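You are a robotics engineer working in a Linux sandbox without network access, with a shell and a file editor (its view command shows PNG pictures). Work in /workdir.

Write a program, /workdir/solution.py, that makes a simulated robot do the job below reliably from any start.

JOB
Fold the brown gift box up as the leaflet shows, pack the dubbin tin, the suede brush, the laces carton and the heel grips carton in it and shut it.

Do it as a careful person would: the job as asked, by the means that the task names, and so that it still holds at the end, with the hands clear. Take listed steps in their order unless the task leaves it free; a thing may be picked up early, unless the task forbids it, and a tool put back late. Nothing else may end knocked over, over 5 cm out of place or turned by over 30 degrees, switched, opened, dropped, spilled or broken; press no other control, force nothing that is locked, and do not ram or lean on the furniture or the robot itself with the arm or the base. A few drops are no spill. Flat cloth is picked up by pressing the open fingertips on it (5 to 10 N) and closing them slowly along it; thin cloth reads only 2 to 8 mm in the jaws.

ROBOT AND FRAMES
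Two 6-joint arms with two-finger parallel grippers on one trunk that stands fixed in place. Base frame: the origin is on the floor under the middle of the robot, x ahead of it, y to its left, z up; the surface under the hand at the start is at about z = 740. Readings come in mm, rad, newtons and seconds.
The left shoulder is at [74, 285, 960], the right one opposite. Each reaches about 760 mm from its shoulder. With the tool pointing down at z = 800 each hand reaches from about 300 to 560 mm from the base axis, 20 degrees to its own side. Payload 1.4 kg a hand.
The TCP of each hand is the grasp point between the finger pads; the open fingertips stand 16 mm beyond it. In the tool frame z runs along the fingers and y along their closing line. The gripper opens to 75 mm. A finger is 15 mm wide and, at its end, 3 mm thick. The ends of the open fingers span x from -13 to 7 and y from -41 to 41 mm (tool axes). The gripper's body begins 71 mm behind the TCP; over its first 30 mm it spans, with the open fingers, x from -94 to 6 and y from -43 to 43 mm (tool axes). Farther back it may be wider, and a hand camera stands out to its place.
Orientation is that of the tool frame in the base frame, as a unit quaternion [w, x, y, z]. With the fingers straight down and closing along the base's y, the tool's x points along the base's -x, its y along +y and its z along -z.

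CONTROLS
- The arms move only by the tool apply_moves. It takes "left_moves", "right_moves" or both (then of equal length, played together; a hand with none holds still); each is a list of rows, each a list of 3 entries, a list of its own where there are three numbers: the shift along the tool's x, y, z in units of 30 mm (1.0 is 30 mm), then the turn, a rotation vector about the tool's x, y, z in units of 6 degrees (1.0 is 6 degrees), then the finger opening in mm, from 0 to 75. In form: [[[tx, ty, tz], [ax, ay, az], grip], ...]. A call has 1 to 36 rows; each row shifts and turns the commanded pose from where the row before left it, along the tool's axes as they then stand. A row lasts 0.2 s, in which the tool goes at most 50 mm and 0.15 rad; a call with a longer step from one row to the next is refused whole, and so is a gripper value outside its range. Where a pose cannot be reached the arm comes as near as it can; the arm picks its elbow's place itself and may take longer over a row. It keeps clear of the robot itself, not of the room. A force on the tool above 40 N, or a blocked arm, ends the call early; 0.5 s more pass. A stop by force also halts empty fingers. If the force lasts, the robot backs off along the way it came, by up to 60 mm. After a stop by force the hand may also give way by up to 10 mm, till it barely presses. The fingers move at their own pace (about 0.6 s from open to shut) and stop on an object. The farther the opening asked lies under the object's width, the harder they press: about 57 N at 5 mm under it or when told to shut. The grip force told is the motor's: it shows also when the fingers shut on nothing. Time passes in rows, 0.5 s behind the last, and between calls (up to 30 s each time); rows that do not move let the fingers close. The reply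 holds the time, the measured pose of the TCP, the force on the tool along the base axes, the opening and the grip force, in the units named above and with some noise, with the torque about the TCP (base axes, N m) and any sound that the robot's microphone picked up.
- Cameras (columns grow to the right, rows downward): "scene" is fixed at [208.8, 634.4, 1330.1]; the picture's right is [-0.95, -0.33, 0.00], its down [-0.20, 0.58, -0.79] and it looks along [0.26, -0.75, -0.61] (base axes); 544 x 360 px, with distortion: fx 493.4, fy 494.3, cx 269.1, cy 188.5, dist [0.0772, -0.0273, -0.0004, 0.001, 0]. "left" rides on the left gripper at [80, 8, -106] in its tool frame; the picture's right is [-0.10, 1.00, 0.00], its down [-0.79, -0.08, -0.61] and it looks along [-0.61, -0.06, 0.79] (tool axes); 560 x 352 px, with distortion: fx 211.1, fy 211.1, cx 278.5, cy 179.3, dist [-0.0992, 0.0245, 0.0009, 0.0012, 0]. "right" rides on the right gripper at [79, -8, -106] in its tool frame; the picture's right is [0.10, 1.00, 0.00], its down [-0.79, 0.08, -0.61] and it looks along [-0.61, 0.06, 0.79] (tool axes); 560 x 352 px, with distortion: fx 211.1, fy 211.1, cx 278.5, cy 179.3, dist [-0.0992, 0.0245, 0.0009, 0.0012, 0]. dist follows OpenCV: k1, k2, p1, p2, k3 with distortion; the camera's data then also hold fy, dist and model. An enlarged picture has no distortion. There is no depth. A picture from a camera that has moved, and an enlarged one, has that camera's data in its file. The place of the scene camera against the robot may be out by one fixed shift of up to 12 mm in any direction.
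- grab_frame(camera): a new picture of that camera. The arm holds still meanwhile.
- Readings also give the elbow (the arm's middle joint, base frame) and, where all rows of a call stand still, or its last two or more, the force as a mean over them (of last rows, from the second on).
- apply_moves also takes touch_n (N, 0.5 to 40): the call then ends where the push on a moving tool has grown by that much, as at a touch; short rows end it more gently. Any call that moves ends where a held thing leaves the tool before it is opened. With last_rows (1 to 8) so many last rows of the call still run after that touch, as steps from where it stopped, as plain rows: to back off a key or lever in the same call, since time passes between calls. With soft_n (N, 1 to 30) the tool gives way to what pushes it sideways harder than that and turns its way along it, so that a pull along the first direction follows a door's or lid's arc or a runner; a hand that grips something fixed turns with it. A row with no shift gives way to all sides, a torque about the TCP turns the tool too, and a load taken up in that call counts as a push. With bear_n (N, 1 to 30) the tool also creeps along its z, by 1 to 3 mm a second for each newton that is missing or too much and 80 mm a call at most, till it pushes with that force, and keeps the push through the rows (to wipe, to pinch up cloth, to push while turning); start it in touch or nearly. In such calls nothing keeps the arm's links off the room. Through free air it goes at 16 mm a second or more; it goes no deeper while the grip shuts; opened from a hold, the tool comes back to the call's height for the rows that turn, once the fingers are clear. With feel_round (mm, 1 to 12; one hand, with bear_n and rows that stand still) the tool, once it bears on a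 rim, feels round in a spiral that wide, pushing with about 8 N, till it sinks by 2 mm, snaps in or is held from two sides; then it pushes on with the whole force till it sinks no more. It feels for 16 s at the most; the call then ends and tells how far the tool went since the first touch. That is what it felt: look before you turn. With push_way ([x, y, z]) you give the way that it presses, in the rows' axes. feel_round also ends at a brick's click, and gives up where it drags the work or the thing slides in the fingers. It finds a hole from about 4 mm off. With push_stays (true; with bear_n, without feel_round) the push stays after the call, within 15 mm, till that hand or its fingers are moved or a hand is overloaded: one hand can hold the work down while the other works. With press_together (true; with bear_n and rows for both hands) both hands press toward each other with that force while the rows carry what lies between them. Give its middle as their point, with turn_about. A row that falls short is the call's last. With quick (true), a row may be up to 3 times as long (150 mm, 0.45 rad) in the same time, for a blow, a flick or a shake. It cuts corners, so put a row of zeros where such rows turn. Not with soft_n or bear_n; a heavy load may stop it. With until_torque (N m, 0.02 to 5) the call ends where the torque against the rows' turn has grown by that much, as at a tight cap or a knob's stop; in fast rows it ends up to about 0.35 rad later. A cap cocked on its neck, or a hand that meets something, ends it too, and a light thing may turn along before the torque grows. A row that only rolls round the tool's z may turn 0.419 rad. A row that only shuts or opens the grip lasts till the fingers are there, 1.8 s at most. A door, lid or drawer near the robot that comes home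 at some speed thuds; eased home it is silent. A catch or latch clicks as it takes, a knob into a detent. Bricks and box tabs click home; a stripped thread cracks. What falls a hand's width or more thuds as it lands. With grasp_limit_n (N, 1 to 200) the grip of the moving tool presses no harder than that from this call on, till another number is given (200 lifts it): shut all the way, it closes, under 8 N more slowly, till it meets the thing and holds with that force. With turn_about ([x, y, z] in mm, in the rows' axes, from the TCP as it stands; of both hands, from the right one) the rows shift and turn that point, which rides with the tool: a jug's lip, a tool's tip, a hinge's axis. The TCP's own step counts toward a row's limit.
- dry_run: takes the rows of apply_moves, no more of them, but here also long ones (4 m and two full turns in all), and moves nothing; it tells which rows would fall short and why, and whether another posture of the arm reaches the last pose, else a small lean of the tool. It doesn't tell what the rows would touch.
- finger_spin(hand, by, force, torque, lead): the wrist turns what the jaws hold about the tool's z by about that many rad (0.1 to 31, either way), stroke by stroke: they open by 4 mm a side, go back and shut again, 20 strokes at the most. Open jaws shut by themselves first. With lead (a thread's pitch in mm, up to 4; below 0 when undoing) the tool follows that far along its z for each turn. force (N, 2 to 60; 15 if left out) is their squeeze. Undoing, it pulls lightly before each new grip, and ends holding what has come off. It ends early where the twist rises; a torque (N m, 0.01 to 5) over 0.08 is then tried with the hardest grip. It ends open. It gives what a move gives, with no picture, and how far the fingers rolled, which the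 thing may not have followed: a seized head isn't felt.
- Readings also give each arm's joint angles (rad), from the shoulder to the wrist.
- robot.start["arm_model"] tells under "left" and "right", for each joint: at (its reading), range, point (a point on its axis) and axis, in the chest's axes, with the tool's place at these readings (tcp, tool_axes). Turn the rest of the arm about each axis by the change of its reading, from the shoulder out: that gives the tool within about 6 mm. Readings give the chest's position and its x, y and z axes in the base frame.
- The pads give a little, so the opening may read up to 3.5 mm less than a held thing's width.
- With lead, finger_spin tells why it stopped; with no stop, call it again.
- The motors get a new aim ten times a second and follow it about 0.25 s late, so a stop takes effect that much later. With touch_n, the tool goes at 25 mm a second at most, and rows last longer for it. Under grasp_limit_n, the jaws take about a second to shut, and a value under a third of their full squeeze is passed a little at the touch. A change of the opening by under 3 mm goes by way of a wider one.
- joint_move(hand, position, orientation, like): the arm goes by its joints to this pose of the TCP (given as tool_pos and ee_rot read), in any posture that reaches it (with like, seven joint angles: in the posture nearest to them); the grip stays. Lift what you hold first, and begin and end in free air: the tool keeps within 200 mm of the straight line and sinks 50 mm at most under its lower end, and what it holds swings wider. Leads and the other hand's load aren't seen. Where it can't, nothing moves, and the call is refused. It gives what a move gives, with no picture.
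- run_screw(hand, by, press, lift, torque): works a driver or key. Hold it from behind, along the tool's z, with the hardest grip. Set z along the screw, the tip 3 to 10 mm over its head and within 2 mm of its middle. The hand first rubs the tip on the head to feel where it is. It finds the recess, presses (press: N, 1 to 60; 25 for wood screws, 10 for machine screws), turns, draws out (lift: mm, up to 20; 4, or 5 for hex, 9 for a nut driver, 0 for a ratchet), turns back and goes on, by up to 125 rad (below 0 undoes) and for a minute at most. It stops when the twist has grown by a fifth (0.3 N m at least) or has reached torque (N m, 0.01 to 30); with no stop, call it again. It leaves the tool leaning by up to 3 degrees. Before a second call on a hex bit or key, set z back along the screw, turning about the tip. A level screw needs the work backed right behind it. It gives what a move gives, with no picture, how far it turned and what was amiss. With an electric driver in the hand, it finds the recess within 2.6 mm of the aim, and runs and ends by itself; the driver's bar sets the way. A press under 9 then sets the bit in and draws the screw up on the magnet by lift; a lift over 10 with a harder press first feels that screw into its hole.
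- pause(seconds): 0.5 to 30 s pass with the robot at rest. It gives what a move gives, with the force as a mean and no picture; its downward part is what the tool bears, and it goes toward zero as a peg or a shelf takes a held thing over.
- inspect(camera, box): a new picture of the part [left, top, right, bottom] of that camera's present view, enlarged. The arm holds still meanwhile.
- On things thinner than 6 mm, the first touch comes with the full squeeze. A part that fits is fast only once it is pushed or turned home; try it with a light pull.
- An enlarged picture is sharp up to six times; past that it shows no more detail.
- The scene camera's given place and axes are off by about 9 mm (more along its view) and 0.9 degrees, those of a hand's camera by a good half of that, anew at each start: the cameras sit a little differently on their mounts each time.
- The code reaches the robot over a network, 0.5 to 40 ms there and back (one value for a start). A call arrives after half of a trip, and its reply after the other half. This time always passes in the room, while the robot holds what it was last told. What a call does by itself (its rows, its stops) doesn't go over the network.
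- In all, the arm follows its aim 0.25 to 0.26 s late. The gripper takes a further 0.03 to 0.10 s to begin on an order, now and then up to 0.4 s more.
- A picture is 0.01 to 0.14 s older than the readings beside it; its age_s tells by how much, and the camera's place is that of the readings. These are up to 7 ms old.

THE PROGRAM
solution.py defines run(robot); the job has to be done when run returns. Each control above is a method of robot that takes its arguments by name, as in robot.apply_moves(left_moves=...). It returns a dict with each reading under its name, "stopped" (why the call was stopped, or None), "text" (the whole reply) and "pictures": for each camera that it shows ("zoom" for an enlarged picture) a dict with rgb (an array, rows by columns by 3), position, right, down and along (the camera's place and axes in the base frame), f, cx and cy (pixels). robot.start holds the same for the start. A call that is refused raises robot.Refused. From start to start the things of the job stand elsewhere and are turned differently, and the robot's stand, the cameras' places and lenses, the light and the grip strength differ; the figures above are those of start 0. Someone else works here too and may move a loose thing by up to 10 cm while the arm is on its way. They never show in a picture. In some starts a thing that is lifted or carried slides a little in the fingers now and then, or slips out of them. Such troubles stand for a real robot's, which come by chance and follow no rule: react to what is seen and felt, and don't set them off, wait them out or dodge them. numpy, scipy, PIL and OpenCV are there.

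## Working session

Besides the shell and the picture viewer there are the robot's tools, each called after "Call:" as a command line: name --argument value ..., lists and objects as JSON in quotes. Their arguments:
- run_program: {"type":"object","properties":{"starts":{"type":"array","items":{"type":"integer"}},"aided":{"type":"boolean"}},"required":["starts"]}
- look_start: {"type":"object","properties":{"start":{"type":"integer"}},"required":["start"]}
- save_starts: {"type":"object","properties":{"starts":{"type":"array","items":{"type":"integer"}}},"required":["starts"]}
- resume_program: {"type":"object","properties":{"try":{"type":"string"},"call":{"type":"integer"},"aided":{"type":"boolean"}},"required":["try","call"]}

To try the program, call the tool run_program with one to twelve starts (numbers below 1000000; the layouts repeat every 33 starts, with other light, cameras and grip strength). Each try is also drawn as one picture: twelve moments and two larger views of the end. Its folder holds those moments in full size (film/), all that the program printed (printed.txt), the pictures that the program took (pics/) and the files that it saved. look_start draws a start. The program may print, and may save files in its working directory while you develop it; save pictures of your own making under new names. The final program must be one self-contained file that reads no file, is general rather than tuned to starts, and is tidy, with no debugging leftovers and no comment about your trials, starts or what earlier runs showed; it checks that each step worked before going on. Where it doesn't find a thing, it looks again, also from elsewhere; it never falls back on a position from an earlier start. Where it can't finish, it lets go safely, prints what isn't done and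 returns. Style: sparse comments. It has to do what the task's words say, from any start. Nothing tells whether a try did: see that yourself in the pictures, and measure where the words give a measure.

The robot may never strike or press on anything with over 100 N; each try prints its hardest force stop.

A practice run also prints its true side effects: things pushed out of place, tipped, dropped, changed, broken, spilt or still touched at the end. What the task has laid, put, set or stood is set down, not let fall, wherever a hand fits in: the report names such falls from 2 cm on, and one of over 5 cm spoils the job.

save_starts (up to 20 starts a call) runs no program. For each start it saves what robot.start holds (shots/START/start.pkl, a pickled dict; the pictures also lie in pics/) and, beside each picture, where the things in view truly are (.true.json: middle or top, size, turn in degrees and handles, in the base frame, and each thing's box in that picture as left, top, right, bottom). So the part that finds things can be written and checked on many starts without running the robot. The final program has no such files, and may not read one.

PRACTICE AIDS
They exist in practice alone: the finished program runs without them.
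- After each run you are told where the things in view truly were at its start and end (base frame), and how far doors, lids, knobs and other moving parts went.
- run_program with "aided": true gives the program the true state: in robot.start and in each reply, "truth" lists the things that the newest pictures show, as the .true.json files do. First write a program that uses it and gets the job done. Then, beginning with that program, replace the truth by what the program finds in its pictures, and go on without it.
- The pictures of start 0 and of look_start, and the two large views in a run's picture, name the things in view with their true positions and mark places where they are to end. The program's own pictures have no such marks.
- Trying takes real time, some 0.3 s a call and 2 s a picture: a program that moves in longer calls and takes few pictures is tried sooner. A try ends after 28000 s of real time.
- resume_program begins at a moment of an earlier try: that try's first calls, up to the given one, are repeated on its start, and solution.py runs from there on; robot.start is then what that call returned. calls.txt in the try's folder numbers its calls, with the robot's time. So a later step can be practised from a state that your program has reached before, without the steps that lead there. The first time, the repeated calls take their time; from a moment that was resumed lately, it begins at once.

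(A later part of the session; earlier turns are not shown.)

```bash
cd /workdir; wc -l src/*.py tmp/head.py tmp/e.py; cat b.sh rr.sh
```

```text
  263 src/fit.py
  176 src/job.py
  112 src/kin.py
   94 src/model.py
  149 src/motion.py
   61 src/plan.py
   89 src/world.py
   76 tmp/head.py
   25 tmp/e.py
 1045 total
cd /workdir; (for f in $(cat order.txt); do cat src/$f.py; done; cat tmp/head.py ${1:-tmp/e.py}) > solution.py; python3 -m py_compile solution.py
cd /workdir; d=$(ls -dt runs/* | head -1); grep -v " look " $d/printed.txt | sed -E 's/ at \[[^]]*\]//; s/ +/ /g' | cut -c1-${2:-150} | head -${1:-60}
```

```bash
cd /workdir; cat src/kin.py src/model.py src/motion.py
```

```text
import math
import re

import cv2
import numpy as np
from scipy import ndimage
from scipy.optimize import least_squares
from scipy.spatial.transform import Rotation

# ---------------------------------------------------------------- geometry

EX, EY, EZ = np.eye(3)
DOWN = np.diag([-1.0, 1.0, -1.0])
HANDS = ("left", "right")
SIDE = {"left": 1, "right": -1}


def vec(*a):
    return np.array(a, float)


def unit(v):
    return np.asarray(v, float) / np.linalg.norm(v)


def rotv(v):
    return cv2.Rodrigues(np.asarray(v, float))[0]


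def logr(R):
    return Rotation.from_matrix(R).as_rotvec()


def rot(axis, deg):
    return rotv(unit(axis) * math.radians(deg))


def pose(R=None, p=None):
    T = np.eye(4)
    if R is not None:
        T[:3, :3] = R
    if p is not None:
        T[:3, 3] = p
    return T


def inv(T):
    return pose(T[:3, :3].T, -T[:3, :3].T @ T[:3, 3])


def move_pts(T, P):
    return np.asarray(P, float) @ T[:3, :3].T + T[:3, 3]


def about(point, axis, deg):
    R = rot(axis, deg)
    return pose(R, np.asarray(point, float) - R @ point)


def blend(A, B, t):
    return pose(A[:3, :3] @ rotv(t * logr(A[:3, :3].T @ B[:3, :3])), A[:3, 3] + t * (B[:3, 3] - A[:3, 3]))


def gap(A, B):
    return np.linalg.norm(A[:3, 3] - B[:3, 3]), math.degrees(np.linalg.norm(logr(A[:3, :3].T @ B[:3, :3])))


def wrap(deg):
    return (deg + 180) % 360 - 180


def heading(v):
    return math.degrees(math.atan2(v[1], v[0]))


# ---------------------------------------------------------------- arm model

LOW = vec(-2.583, -1.535, 0.035, -1.535, 0.035, -2.059)
HIGH = vec(2.583, 2.059, 3.054, 1.535, 3.106, 2.059)
UPPER, FORE, FORE_BEND = 264.0, math.hypot(245, 60), math.atan2(60, 245)


def arm_frames(hand, q):
    """Frames of the six links and of the tool; at home they all have the base's axes."""
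    s = SIDE[hand]
    axes = (-s * EZ, EY, EY, EY, s * EX, s * EZ)
    steps = ((60, 300 * s, 960), (20, 0, 0), (0, 0, 264), (245, 0, 60), (0, 0, -74), (0, 0, 0))
    home = (0, 0, math.pi / 2, math.pi / 2, math.pi / 2, 0)
    T, out = np.eye(4), []
    for axis, step, a, a0 in zip(axes, steps, q, home):
        T = T @ pose(rotv(axis * (a - a0)), step)
        out.append(T)
    return out + [T @ pose(DOWN, (-44, 0, -166.3))]


def joints_for(hand, T):
    """Joint angles for a tool pose, and the least room to a limit (rad; below 0 if out of reach)."""
    s = SIDE[hand]
    x, z = T[:3, 0], T[:3, 2]
    w = T[:3, 3] - 44 * x - 166.3 * z - vec(60, 300 * s, 960)
    yaw = math.atan2(w[1], w[0])
    out, n = vec(math.cos(yaw), math.sin(yaw), 0), vec(-math.sin(yaw), math.cos(yaw), 0)
    pitch = math.atan2(-z @ out, -z[2])
    r, h = w @ out - 20 + 74 * math.sin(pitch), w[2] + 74 * math.cos(pitch)
    c = (r * r + h * h - UPPER ** 2 - FORE ** 2) / (2 * UPPER * FORE)
    bend = math.acos(min(max(c, -1), 1))
    q2 = math.pi / 2 - math.atan2(h, r) - math.atan2(FORE * math.sin(bend), UPPER + FORE * math.cos(bend))
    q3 = bend + FORE_BEND
    lean = math.asin(min(max(z @ n, -1), 1))
    local = (rotv(EZ * yaw) @ rotv(EY * pitch) @ rotv(EX * lean)).T @ -x
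    q = vec(-s * yaw, q2, q3, pitch - q2 - q3 + math.pi, math.pi / 2 + s * lean, s * math.atan2(local[1], local[0]))
    return q, min((q - LOW).min(), (HIGH - q).min(), (0.97 - c) * 3)


# ---------------------------------------------------------------- the box

# Box frame: origin under the middle of the base, x toward the lid, y to the left, z up.
TABLE, CARD = 740.0, 3.0


def mirrored(half):
    return half + [(u, -v) for u, v in half[::-1]]


# name: parent, a point of the crease, its axis, outline on the flat blank
PANELS = {
    "base": (None, (0, 0), (0, 0), mirrored([(67.5, 101.5), (-67.5, 101.5)])),
    "front": ("base", (-67.5, 0), (0, 1), mirrored([(-67.5, 101.5), (-110.5, 101.5)])),
    "rim": ("front", (-110.5, 0), (0, 1), mirrored([(-110.5, 97.8), (-117.4, 97.5)])),
    "inner": ("rim", (-117.4, 0), (0, 1), mirrored([(-117.4, 97.5), (-156.4, 94.5), (-156.4, 72.5), (-159.4, 70.5),
                                                    (-159.4, 39.5), (-156.4, 37.2)])),
    "back": ("base", (67.5, 0), (0, -1), mirrored([(110.5, 100.2), (67.5, 100.2)])),
    "lid": ("back", (110.5, 0), (0, -1), mirrored([(235.5, 97), (110.5, 97)])),
    "flap": ("lid", (235.5, 0), (0, -1), mirrored([(269.5, 80.1), (235.5, 90.8)])),
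}
for _s in (1, -1):
    for _name, _parent, _point, _axis, _outline in (
            ("side", "base", (0, 101.5), (_s, 0), [(64.2, 101.5), (64.2, 142.6), (-64.2, 142.6), (-64.2, 101.5)]),
            ("front ear", ("side", _s), (-64.2, 123), (0, 1),
             [(-64.2, 103.5), (-64.2, 141.1), (-99.5, 141.1), (-118.7, 130.7), (-118.7, 103.5)]),
            ("back ear", ("side", _s), (64.2, 123), (0, -1),
             [(64.2, 103.5), (113.7, 103.5), (113.7, 130.6), (94.2, 141.1), (64.2, 141.1)]),
            ("wing", "lid", (173, 97), (_s, 0),
             [(228, 97), (214, 130.8), (154, 130.8), (140, 124), (130, 117.3), (122.6, 110.5), (118, 103.7),
              (116.3, 97)])):
        PANELS[_name, _s] = (_parent, (_point[0], _point[1] * _s), _axis, [(u, v * _s) for u, v in _outline][::_s])
SLOTS = [[(-57.7, 37.2 * s), (-57.7, 73.5 * s), (-62.5, 73.5 * s), (-62.5, 37.2 * s)] for s in (1, -1)]


def panel_pose(name, angles):
    """Takes points of the flat blank to where the folds (degrees) put that panel, in the box frame."""
    parent, point, axis, _ = PANELS[name]
    if parent is None:
        return np.eye(4)
    return panel_pose(parent, angles) @ about((*point, CARD / 2), (*axis, 0), angles.get(name, 0.0))


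# ---------------------------------------------------------------- pictures

class View:
    def __init__(self, pic):
        self.rgb = pic["rgb"]
        u, _, vt = np.linalg.svd(np.array([pic["right"], pic["down"], pic["along"]], float).T)
        self.T = pose(u @ vt, pic["position"])
        self.f = vec(pic["f"], pic.get("fy", pic["f"]))
        self.c = vec(pic["cx"], pic["cy"])
        self.dist = np.array(pic.get("dist", np.zeros(5)), float)
        self.size = vec(self.rgb.shape[1], self.rgb.shape[0])
        self.mask = self._tones = None

    def tones(self):
        """Log brightness, two log colour ratios, and the mask."""
        if self._tones is None:
            r, g, b = np.log(self.rgb.astype(np.float32) + 6).transpose(2, 0, 1)
            mask = np.zeros_like(r) if self.mask is None else self.mask.astype(np.float32)
            self._tones = np.dstack([0.4 * r + 0.45 * g + 0.15 * b, r - g, g - b, mask])
        return self._tones

    def pixels(self, P, T=None):
        T = self.T if T is None else T
        d = (np.asarray(P, float) - T[:3, 3]) @ T[:3, :3]
        z = np.maximum(d[..., 2], 1e-3)
        x, y = d[..., 0] / z, d[..., 1] / z
        k1, k2, p1, p2, _ = self.dist
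        r2 = np.minimum(x * x + y * y, 4.0)
        k = 1 + k1 * r2 + k2 * r2 * r2
        return np.stack([x * k + 2 * p1 * x * y + p2 * (r2 + 2 * x * x),
                         y * k + p1 * (r2 + 2 * y * y) + 2 * p2 * x * y], -1) * self.f + self.c

    def rays(self, px):
        d = (np.asarray(px, float) - self.c) / self.f
        x, y = d[..., 0], d[..., 1]
        k1, k2, p1, p2, _ = self.dist
        for _ in range(12 if k1 else 0):
            r2 = x * x + y * y
            k = 1 + k1 * r2 + k2 * r2 * r2
            x, y = ((d[..., 0] - 2 * p1 * x * y - p2 * (r2 + 2 * x * x)) / k,
                    (d[..., 1] - p1 * (r2 + 2 * y * y) - 2 * p2 * x * y) / k)
        return np.stack([x, y, np.ones_like(x)], -1) @ self.T[:3, :3].T

    def on_level(self, px, z):
        d = self.rays(px)
        return self.T[:3, 3] + d * ((z - self.T[2, 3]) / d[..., 2])[..., None]

    def inside(self, px, margin=0):
        return ((px > margin) & (px < self.size - 1 - margin)).all(-1)


# ---------------------------------------------------------------- motion

STIFF = vec(80, 80, 80, 10, 10, 10)                 # N m / rad
STICK = np.radians([0.3, 1.15, 1.0, 1.5, 1.4, 1.7])  # lag of each joint behind its aim, from friction
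TIP = 16.0


class Trouble(Exception):
    pass


def jacobian(hand, q, point):
    s = SIDE[hand]
    axes = (-s * EZ, EY, EY, EY, s * EX, s * EZ)
    return np.array([np.cross(F[:3, :3] @ a, point - F[:3, 3]) for F, a in zip(arm_frames(hand, q), axes)]).T


class Step:
    """One row: the tool's true pose, the opening, and the force that the tool is to exert at a point of it."""

    def __init__(self, T, grip, force=(0, 0, 0), at=(0, 0, TIP)):
        self.T, self.grip, self.force, self.at = T, float(grip), np.array(force, float), np.array(at, float)

    def toward(self, other, t):
        return Step(blend(self.T, other.T, t), self.grip + t * (other.grip - self.grip),
                    self.force + t * (other.force - self.force), self.at + t * (other.at - self.at))


class Arm:
    def __init__(self, hand, reading):
        self.hand = hand
        self.offset = np.zeros(6)  # true joint angles less the read ones
        self.mount = None
        self.update(reading)
        self.resync()
        self.travel = np.zeros(6)

    def resync(self):
        self.aim = self.read.copy()
        self.q_goal = self.q.copy()
        self.goal = Step(self.true(), min(self.width, 75))
        self.way, self.trim = np.zeros(6), np.zeros(6)

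    def update(self, r):
        h = self.hand
        w, x, y, z = r[h + "_ee_rot"]
        self.q = np.array(r[h + "_joint angles"])[[0, 1, 3, 4, 5, 6]]
        self.read = pose(Rotation.from_quat([x, y, z, w]).as_matrix(), r[h + "_tool_pos"])
        self.q += joints_for(h, self.read)[0] - self.q if abs(joints_for(h, self.read)[0] - self.q).max() < 0.02 else 0
        self.width = r[h + "_gripper_width"]
        self.force = np.array(r[h + "_ft_force"])

    def true(self):
        return arm_frames(self.hand, self.q + self.offset)[-1]

    def set_offset(self, offset):
        self.offset = offset
        self.goal = Step(arm_frames(self.hand, self.q_goal + offset)[-1], self.goal.grip, self.goal.force, self.goal.at)

    def room(self, T):
        """How far the joints stay from their limits at a true pose of the tool."""
        q, room = joints_for(self.hand, T)
        q = q - self.offset
        return min(room + 0.05, (q - LOW).min(), (HIGH - q).min())

    def aim_for(self, step):
        """The pose to command so that friction and the wanted force leave the tool at the step's pose."""
        q = joints_for(self.hand, step.T)[0] - self.offset
        self.way = np.clip(self.way + (q - self.q_goal) / math.radians(0.12), -1, 1)
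        self.travel += abs(q - self.q_goal)
        self.trim *= np.exp(-abs(q - self.q_goal) / math.radians(8))
        self.q_goal, self.goal = q, step
        load = jacobian(self.hand, q + self.offset, move_pts(step.T, step.at)).T @ step.force / 1000
        q = q + STICK * self.way + self.trim + load / STIFF
        return arm_frames(self.hand, np.clip(q, LOW + 0.01, HIGH - 0.01))[-1]


class Rig:
    def __init__(self, robot):
        self.robot = robot
        self.arm = {h: Arm(h, robot.start) for h in HANDS}
        self.last = robot.start
        self.slips = 0

    def note(self, reading):
        self.last = reading
        for arm in self.arm.values():
            arm.update(reading)

    def play(self, left=None, right=None, **options):
        paths = {h: p for h, p in (("left", left), ("right", right)) if p}
        count = max(len(p) for p in paths.values())
        for h, path in paths.items():
            if min(self.arm[h].room(s.T) for s in path) < -0.005:
                raise Trouble(f"the {h} hand cannot reach")
        rows, origin = {h: [] for h in paths}, []
        for k in range(count):
            steps = {h: p[min(k, len(p) - 1)] for h, p in paths.items()}
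            aims = {h: self.arm[h].aim_for(s) for h, s in steps.items()}
            parts = max(math.ceil(max(d / 48, a / 8.3, 0.01)) for d, a in (gap(self.arm[h].aim, aims[h]) for h in paths))
            origin += [k] * parts
            for h in paths:
                arm = self.arm[h]
                first = arm.aim
                for i in range(parts):
                    T = blend(first, aims[h], (i + 1) / parts)
                    D = inv(arm.aim) @ T
                    rows[h].append([(D[:3, 3] / 30).tolist(), (np.degrees(logr(D[:3, :3])) / 6).tolist(), steps[h].grip])
                    arm.aim = T
        for k in range(0, len(origin), 36):
            self.note(self.robot.apply_moves(**{h + "_moves": r[k:k + 36] for h, r in rows.items()}, **options))
            why = self.last["stopped"]
            if why:
                for h in paths:
                    self.arm[h].resync()
                if "left the tool" not in why:
                    raise Trouble(why)
                self.slips += 1
                done = origin[min(k + int(re.search(r"row (\d+)", self.last["text"]).group(1)), len(origin)) - 1]
                return self.play(**{h: p[min(done, len(p) - 1):] for h, p in paths.items()}, **options)
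        return self.last

    def line(self, hand, *steps, speed=30.0, turn=6.0):
        """Rows from the arm's present goal through the steps."""
        out, a = [], self.arm[hand].goal
        for b in steps:
            d, ang = gap(a.T, b.T)
            n = math.ceil(max(d / speed, ang / turn, np.linalg.norm(b.force - a.force) / 4, 1))
            out += [a.toward(b, (i + 1) / n) for i in range(n)]
            a = b
        return out

    def go(self, hand, *steps, **pace):
        return self.play(**{hand: self.line(hand, *steps, **pace)})

    def settle(self, hand, within=0.8, tries=3):
        """In free air: takes out what the joints have fallen short of the goal."""
        arm = self.arm[hand]
        for _ in range(tries):
            if np.linalg.norm(move_pts(arm.true(), arm.goal.at) - move_pts(arm.goal.T, arm.goal.at)) < within:
                return
            miss = arm.q_goal - arm.q
            far = abs(miss) > np.radians([0.05, 0.05, 0.05, 0.12, 0.12, 0.3])
            turned = far & (miss * arm.way < 0)
            arm.trim = np.where(turned, -(arm.trim + miss), np.where(far, arm.trim + miss, arm.trim))
            arm.way = np.where(far, np.sign(miss), arm.way)
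            self.play(**{hand: [arm.goal]})
```

```bash
cd /workdir; cat src/plan.py src/job.py tmp/head.py
```

```text
# ---------------------------------------------------------------- room to move

FINGER = np.array([(x, y, z) for z, thick, slant in ((16, 3, -4), (0, 6, -18), (-16, 10, -28), (-32, 16, -39),
                                                    (-52, 24, -58)) for x, y in ((6, 0), (6, thick), (slant, 0),
                                                                                 (slant, thick / 2))], float)
# Balls (x, y, z, radius) on the tool, on the wrist and on the forearm.
ON_TOOL = np.array([(x, y, -82, 13) for x in (-84, -57, -30, -4) for y in (-38, 0, 38)]
                   + [(-44, 0, z, 32) for z in (-115, -140, -166)]
                   + [(10, 0, -120, 10), (35, 0, -120, 10), (60, 0, -120, 10), (88, 0, -116, 22)], float)
ON_WRIST = np.array([(45, 0, -74, 33), (75, 0, -74, 33), (0, 0, -37, 36), (0, 0, 0, 44)], float)
ON_FOREARM = np.array([(245 * t, 0, 60 * t, 38) for t in (0, 0.2, 0.4, 0.6, 0.8)], float)
RADII = np.r_[np.zeros(2 * len(FINGER)), ON_TOOL[:, 3], ON_WRIST[:, 3], ON_FOREARM[:, 3]]
ON_FINGER = np.arange(len(RADII)) < 2 * len(FINGER)
ON_CAMERA = np.r_[np.zeros(2 * len(FINGER)), ON_TOOL[:, 0] > 0, np.zeros(len(ON_WRIST) + len(ON_FOREARM))] > 0
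BOUNDS = np.array([(*o.min(0), 0, *o.max(0), CARD) for o in OUTLINES]).reshape(-1, 2, 3)


def hull(hand, step):
    frames = arm_frames(hand, joints_for(hand, step.T)[0])
    finger = FINGER + (0, step.grip / 2, 0)
    return np.r_[move_pts(step.T, np.r_[finger, finger * (1, -1, 1), ON_TOOL[:, :3]]),
                 move_pts(frames[3], ON_WRIST[:, :3]), move_pts(frames[2], ON_FOREARM[:, :3])]


class Room:
    """What stands in the way of one arm: blocks (pose, corners), the table and the other arm."""

    def __init__(self, hand, card, blocks, other):
        self.hand, self.other, self.cards = hand, other, len(card)
        self.frames = np.array([inv(T) for T, _ in card + blocks])
        self.bounds = np.array([b for _, b in card + blocks], float)

    def clearance(self, step, touching=False):
        P = hull(self.hand, step)
        local = P @ self.frames[:, :3, :3].transpose(0, 2, 1) + self.frames[:, None, :3, 3]
        out = np.maximum(self.bounds[:, None, 0] - local, local - self.bounds[:, None, 1])
        d = np.linalg.norm(np.maximum(out, 0), axis=2) + np.minimum(out.max(2), 0) - RADII
        level = P[:, 2] - TABLE - RADII
        if touching:
            d[:self.cards, ON_FINGER], level[ON_FINGER] = 99, 99
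        apart = np.linalg.norm(P[:, None] - self.other, axis=2) - RADII[:, None] - RADII
        trunk = np.where(P[:, 2] < 1000, P[:, 0] - RADII - np.where(ON_CAMERA, 135, 175), 99)
        return min(d.min(), level.min(), trunk.min(), apart.min() - 8)


def raised(hand, T, lift):
    """That much higher, and drawn in toward the shoulder if it has to be."""
    inward = unit((vec(60, 300 * SIDE[hand], 0) - T[:3, 3]) * (1, 1, 0))
    for back in range(0, 80, 10):
        out = pose(p=lift * EZ + back * inward) @ T
        if joints_for(hand, out)[1] > 0.03:
            break
    return out


def by_joints(hand, a, b, degrees=5.0):
    qa, qb = joints_for(hand, a.T)[0], joints_for(hand, b.T)[0]
    n = math.ceil(max(np.degrees(abs(qb - qa) / (0.8, 1, 1, 1.4, 1.4, 1.6)).max() / degrees, 1))
    return [Step(arm_frames(hand, qa + (qb - qa) * (i + 1) / n)[-1], b.grip, at=b.at) for i in range(n - 1)] + [b]


# ---------------------------------------------------------------- the job

OTHER = {"left": "right", "right": "left"}
PRESS = 20.0


def grip_frame(flip, lean, tilt):
    """The tool over a crease: closing across it, leaning along it toward the camera, tilted with the fold."""
    return rot(EX, tilt) @ rot(EZ, 90 - 90 * flip) @ DOWN @ rot(EY, -lean)


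class Way:
    """One way of setting a hand to a crease. Places are (y, z) across the crease."""

    def __init__(self, world, name, hand, flip, lean, along=0.0):
        self.world, self.name, self.hand, self.flip, self.lean, self.along = world, name, hand, flip, lean, along
        self.fix()

    def fix(self):
        self.C = self.world.crease(self.name) @ pose(p=self.along * EX)

    def step(self, tilt, place, grip, finger=0.0, press=0.0):
        """Puts the fingertips' line at that place; finger is how far outward of the jaws' middle it is taken."""
        at = vec(1 + np.clip(self.lean, -5, 5), self.flip * finger, TIP)
        R = grip_frame(self.flip, self.lean, tilt)
        return Step(self.C @ pose(R, vec(0, *place) - R @ at), grip, -press * EZ, at)


def polar(r, deg, aside=0.0):
    """A place r along a panel folded by deg, and that far off its outer face."""
    a = math.radians(deg)
    return vec(r * math.cos(a) + aside * math.sin(a), r * math.sin(a) - aside * math.cos(a))


class Job:
    def __init__(self, robot):
        self.robot, self.rig = robot, Rig(robot)
        self.world = None
        self.blocks = []

    def room(self, hand, other=None, angles=None):
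        W = self.world
        frames = W.box @ all_panel_poses({**W.angles, **(angles or {})})
        other = hull(OTHER[hand], other or self.rig.arm[OTHER[hand]].goal)
        return Room(hand, list(zip(frames, BOUNDS)), self.blocks, other)

    def travel(self, hand, goal):
        arm, room = self.rig.arm[hand], self.room(hand)
        first = Step(arm.goal.T, goal.grip)
        need = min(15, room.clearance(first), room.clearance(goal)) - 1
        best = None
        for up, down in ((0, 0), (40, 0), (0, 40), (40, 40), (90, 40), (40, 90), (90, 90), (160, 160), (230, 230)):
            a, b = Step(raised(hand, first.T, up), goal.grip), Step(raised(hand, goal.T, down), goal.grip)
            path = by_joints(hand, first, a)[:99 * up] + by_joints(hand, a, b)[:-1] + [b][:down] + by_joints(hand, b, goal)
            if min(arm.room(s.T) for s in path) < 0:
                continue
            clear = min(room.clearance(s) for s in path)
            if best is None or clear > best[0]:
                best = clear, path
            if clear >= need:
                break
        if best is None or best[0] < min(need, 4):
            raise Trouble(f"no free way for the {hand} hand")
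        self.rig.play(**{hand: best[1]})

    def rest_step(self, hand):
        return Step(pose(DOWN, (270, 290 * SIDE[hand], 900)), 75)

    def rest(self, hand):
        if gap(self.rig.arm[hand].goal.T, self.rest_step(hand).T)[0] > 30:
            self.travel(hand, self.rest_step(hand))

    def merit(self, hand, steps, other=None, angles=None):
        """Above 0 if the steps can be done; higher with more room for the joints and round the hand."""
        arm = self.rig.arm[hand]
        joints = math.degrees(min(arm.room(s.T) for s in steps)) - 2
        if joints < 0:
            return joints - 50
        room = self.room(hand, other or self.rest_step(OTHER[hand]), angles)
        return min(joints, min(room.clearance(s, True) for s in steps) - 3, 10)

    def choose(self, name, steps, hands=HANDS, alongs=(0,), leans=(0, 10, 20, 30, -10), **around):
        ways = [Way(self.world, name, h, f, lean, a) for h in hands for f in (1, -1) for lean in leans for a in alongs]
        merits = [self.merit(w.hand, steps(w), **around) for w in ways]
        k = int(np.argmax([m - 0.12 * abs(w.lean) if m > 0 else m - 9 for m, w in zip(merits, ways)]))
        print("way", name, ways[k].hand, ways[k].flip, ways[k].lean, ways[k].along, "merit", round(merits[k], 1))
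        if merits[k] <= 0:
            raise Trouble(f"no way to reach the {name}")
        return ways[k]

    def look(self, hand):
        if not self.world.look(hand):
            raise Trouble("the box is not where it was")

    def lift_steps(self, w, length, slant=-3.0, top=48):
        wide = length + 24

        def over(z, press=0.0, grip=wide, closed=0.0):
            return w.step(slant, (-17 + closed / 2, z), grip, (closed - wide) / 2, press)

        def tipped(tilt, inset=13.0, grip=length - 7, press=PRESS, back=0.0):
            ahead, side = polar(inset, tilt)
            span = max(grip, ahead + math.sqrt(length ** 2 - side ** 2))
            return w.step(tilt, polar(back, tilt + 90) + (-inset, 0.5), grip, -span / 2, press)

        return over, tipped, [over(40), over(0), tipped(top / 2, 13, 50), tipped(top, 13, 50), tipped(top, 13, 55, 0, 30)]

    def lift(self, name, length, slant=-3.0, top=48, alongs=(0,)):
        """Pinches a flat panel between its edge and a fingertip behind its crease, and tips it up."""
        rig, W = self.rig, self.world
        way = self.choose(name, lambda w: self.lift_steps(w, length, slant, top)[2], alongs=alongs, leans=(0, 10, 20))
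        hand, (over, tipped, _) = way.hand, self.lift_steps(way, length, slant, top)
        self.rest(OTHER[hand])
        self.travel(hand, over(60))
        for z in (25, 12):
            self.look(hand)
            way.fix()
            rig.go(hand, over(z), speed=10)
        rig.settle(hand)
        rig.go(hand, over(0.5), over(0.5, 11), speed=3)
        rig.play(**{hand: [over(0.5, 11, length + 3, c) for c in (2, 5, 8, 8, 8)]
                    + [over(0.5, f, length + 3, 8) for f in (14, 17, PRESS)]}, grasp_limit_n=10)
        inset = float(np.clip(rig.arm[hand].width - length, 0, 20))
        rig.play(**{hand: [tipped(t, inset) for t in (-1, 2, 5, 9, *np.linspace(14, top, 7))]}, grasp_limit_n=7.5)
        self.mark(hand, f"lifted inset {inset:.1f}")
        held = rig.arm[hand].width > length - 5.5
        rig.play(**{hand: [tipped(top, inset, 58, 4)] * 2 + [tipped(top, inset, 58, 0, back) for back in (4, 12, 30)]})
        W.loosen(6, 3)
        W.expect(name, 24 * held, 8)
        return held

    def bend_steps(self, w, length, most):
        deep = length / 2

        def on(deg, r=deep, grip=0.0, press=0.0):
            return w.step(deg - 90, polar(r, deg), grip, 0, press)

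        def pressed(tilt, deg, grip, press):
            return w.step(tilt, polar(deep, deg, 1.5), grip, grip / 2, press)

        return on, pressed, [on(58, 60, 45), on(58, deep, 45), on(100), on(min(most, 138))]

    def bend(self, name, length, most, hold, alongs=(0,)):
        """Takes a raised panel between the jaws and bends it past upright, so that it stays near upright."""
        rig, W = self.rig, self.world
        way = self.choose(name, lambda w: self.bend_steps(w, length, most)[2], alongs=alongs)
        hand, (on, pressed, _) = way.hand, self.bend_steps(way, length, most)
        deep, last = length / 2, min(most, 138)
        self.rest(OTHER[hand])
        self.travel(hand, on(max(W.angles[name], 58), 65, 45))
        self.look(hand)
        way.fix()
        first = max(W.angles[name], 58)
        rig.go(hand, on(first, 55, 45), on(first, deep + 2, 45), speed=12)
        rig.play(**{hand: [on(first, deep + 2)] * 2 + [on(first)] * 3}, grasp_limit_n=40)
        print("pinch", rig.arm[hand].width)
        rig.play(**{hand: [on(deg, deep, 0, 2 + (deg - first) / 20) for deg in np.linspace(first, last, 18)]})
        self.mark(hand, "bent")
        if most > last:
            rig.play(**{hand: [pressed(t, last, g, 7) for t, g in ((46, 8), (40, 12), (32, 17), (23, 22), (12, 28), (0, 34))]})
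            self.mark(hand, "open")
            rig.play(**{hand: [pressed(-3, deg, 34, 7 + (deg - last) / 5) for deg in np.linspace(last, most, 8)]})
            self.mark(hand, "flat")
        if hold:
            self.robot.pause(seconds=hold)
        if most > last:
            rig.go(hand, pressed(-3, 130, 34, 0), pressed(-3, 100, 34, 0), way.step(0, (10, 30), 34, 17), way.step(0, (10, 65), 34, 17), speed=8)
        else:
            back = 0.6 * most - 8
            rig.play(**{hand: [on(deg) for deg in np.arange(most, back, -6)]})
            rig.go(hand, *[on(back, deep + 2, 45)] * 3, on(back, 65, 45))
        W.expect(name, 0.6 * most - 8, 8)
        W.loosen(6, 3)
        self.look(hand)
import sys,glob,os,pickle,copy,traceback; sys.path.insert(0,'/workdir')
from dev import *
TN={'front':'front wall','rim':'wall top','inner':'inner wall','back':'back wall','lid':'lid','flap':'lid flap'}
for _s,_n in((1,'left'),(-1,'right')):
    TN['side',_s]=_n+' side'; TN['front ear',_s]=_n+' front ear'; TN['back ear',_s]=_n+' back ear'; TN['wing',_s]=_n+' lid wing'
USE_TRUTH=True
def take_truth(W,r):
    T={t['name']:t for t in r.get('truth') or []}
    for k,n in TN.items():
        t=T.get('brown gift box '+n)
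        if t: W.expect(k,t['now'],0)
    B=true_box(T.values(),pose,rot,EZ)
    if B is not None:
        W.mean[24:27]=B[0,3],B[1,3],heading(B[:3,0]); W.cov[24:27]=0; W.cov[:,24:27]=0; W.cov[24:27,24:27]=np.diag([1,1,.3])
_pic=World.picture
def _picture(W,hand):
    v=_pic(W,hand)
    W.rig.robot.meta[W.rig.robot.n]=dict(mean=W.mean.copy(),cov=W.cov.copy(),mount=W.rig.arm[hand].mount,travel=W.rig.arm[hand].travel.copy())
    if USE_TRUTH: take_truth(W,W.reply)
    return v
World.picture=_picture
_look=World.look
def _lk(W,hand,*a,**k):
    ok=_look(W,hand,*a,**k); print(W.rig.robot.n,'look',hand,ok,f'q={W.fit.quality:.2f} n={W.fit.count}',tsum(W.reply)); return ok or USE_TRUTH
World.look=_lk
def mark(J,h,tag='',cam=None,box=None):
    rig=J.rig; a=rig.arm[h]; W=J.world; snd=[l for l in rig.last['text'].split('\n') if 'sound' in l.lower() or 'click' in l.lower()]
    r=rig.robot.inspect(camera=cam or h,box=list(box)) if box else rig.robot.grab_frame(camera=cam or h)
    T=inv(W.box)@a.true(); G=inv(W.box)@a.goal.T
    print(rig.robot.n,tag,'at',move_pts(T,a.goal.at),'err',move_pts(T,a.goal.at)-move_pts(G,a.goal.at),'F',a.force@W.box[:3,:3],'w',a.width,rig.last[h+'_grip_force'],tsum(r),*snd)
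Job.mark=mark
def zoom(J,p=(0,0,20),half=90):
    v=View(J.scene0); c=v.pixels(move_pts(J.world.box,p)); c=np.clip(c,(half,half*.66),v.size-(half,half*.66))
    J.robot.inspect(camera='scene',box=[int(c[0]-half),int(c[1]-half*.66),int(c[0]+half),int(c[1]+half*.66)])
def ckpt(J,name):
    r=J.robot; r.pause(seconds=0.5); J.rig.note(r.log[-1][2])
    W={k:v for k,v in J.world.__dict__.items() if k not in('rig','fit','view','reply','seen')}
    arms={h:{**a.__dict__,'goal':a.goal.__dict__} for h,a in J.rig.arm.items()}
    j={k:v for k,v in J.__dict__.items() if k not in('robot','rig','world')}
    os.makedirs('/workdir/ck',exist_ok=True)
    pickle.dump((name,r.n,W,arms,j),open(f"ck_{name}_{r.n}_{J.rig.last['clock']:.1f}.pkl",'wb')); print('CKPT',name,'call',r.n)
def restore(J):
    fs=sorted(glob.glob(f"/workdir/runs/*/ck_*_{J.robot.start['clock']:.1f}.pkl"),key=os.path.getmtime)
    name,n,W,arms,j=pickle.load(open(fs[-1],'rb')); J.robot.n=n; J.robot.n0=n
    J.world=World.__new__(World); J.world.__dict__.update(W); J.world.rig=J.rig; J.__dict__.update(j)
    for h,a in arms.items():
        g=Step(np.eye(4),0); g.__dict__.update(a['goal']); J.rig.arm[h].__dict__.update({**a,'goal':g})
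    print('resumed',name,n); return name
def run(robot):
    robot=Logged(robot); J=Job(robot); rig=J.rig
    robot.extra=lambda:{h:(a.aim.copy(),a.goal.T.copy(),a.q_goal.copy(),a.way.copy()) for h,a in rig.arm.items()}
    try:
        done=restore(J) if robot.start['clock']>0.01 else None
        if done is None: J.scene0=robot.start['pictures']['scene']
        names=[n for n,_ in STAGES]
        for n,f in STAGES[names.index(done)+1 if done else 0:]:
            f(J); ckpt(J,n)
    except Trouble as e:
        print('TROUBLE',e, traceback.format_exc().split('\n')[-9:-2:2])
        for c in('scene','left','right'): print(tsum(robot.grab_frame(camera=c)))
    finally: robot.save()
def truth_start(J):
    B=true_box(J.robot.start['truth'],pose,rot,EZ)
    J.world=World(J.rig,(B[0,3],B[1,3],heading(B[:3,0])),(2,2,1))
    for t in J.robot.start['truth']:
        if t['name'] in('dubbin tin','suede brush','laces carton','heel grips carton'):
            J.blocks.append((pose(rot(EZ,t['yaw']),t['centre']),np.array([-.5,.5])[:,None]*t['size']))
    for h in HANDS:
        J.rest(OTHER[h]); J.travel(h,Step(J.world.box@pose(DOWN,(-20,70*SIDE[h],130)),75)); J.look(h)
def tool(R,p,at=(0,0,TIP)):
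    return pose(R,np.array(p,float)-R@np.array(at,float))
def dry(J,h,poses):
    A=J.rig.arm[h].aim; rows=[]
    for T in poses:
        D=inv(A)@T; rows.append([(D[:3,3]/30).tolist(),(np.degrees(logr(D[:3,:3]))/6).tolist(),60]); A=T
    return J.robot.dry_run(**{h+'_moves':rows})
```

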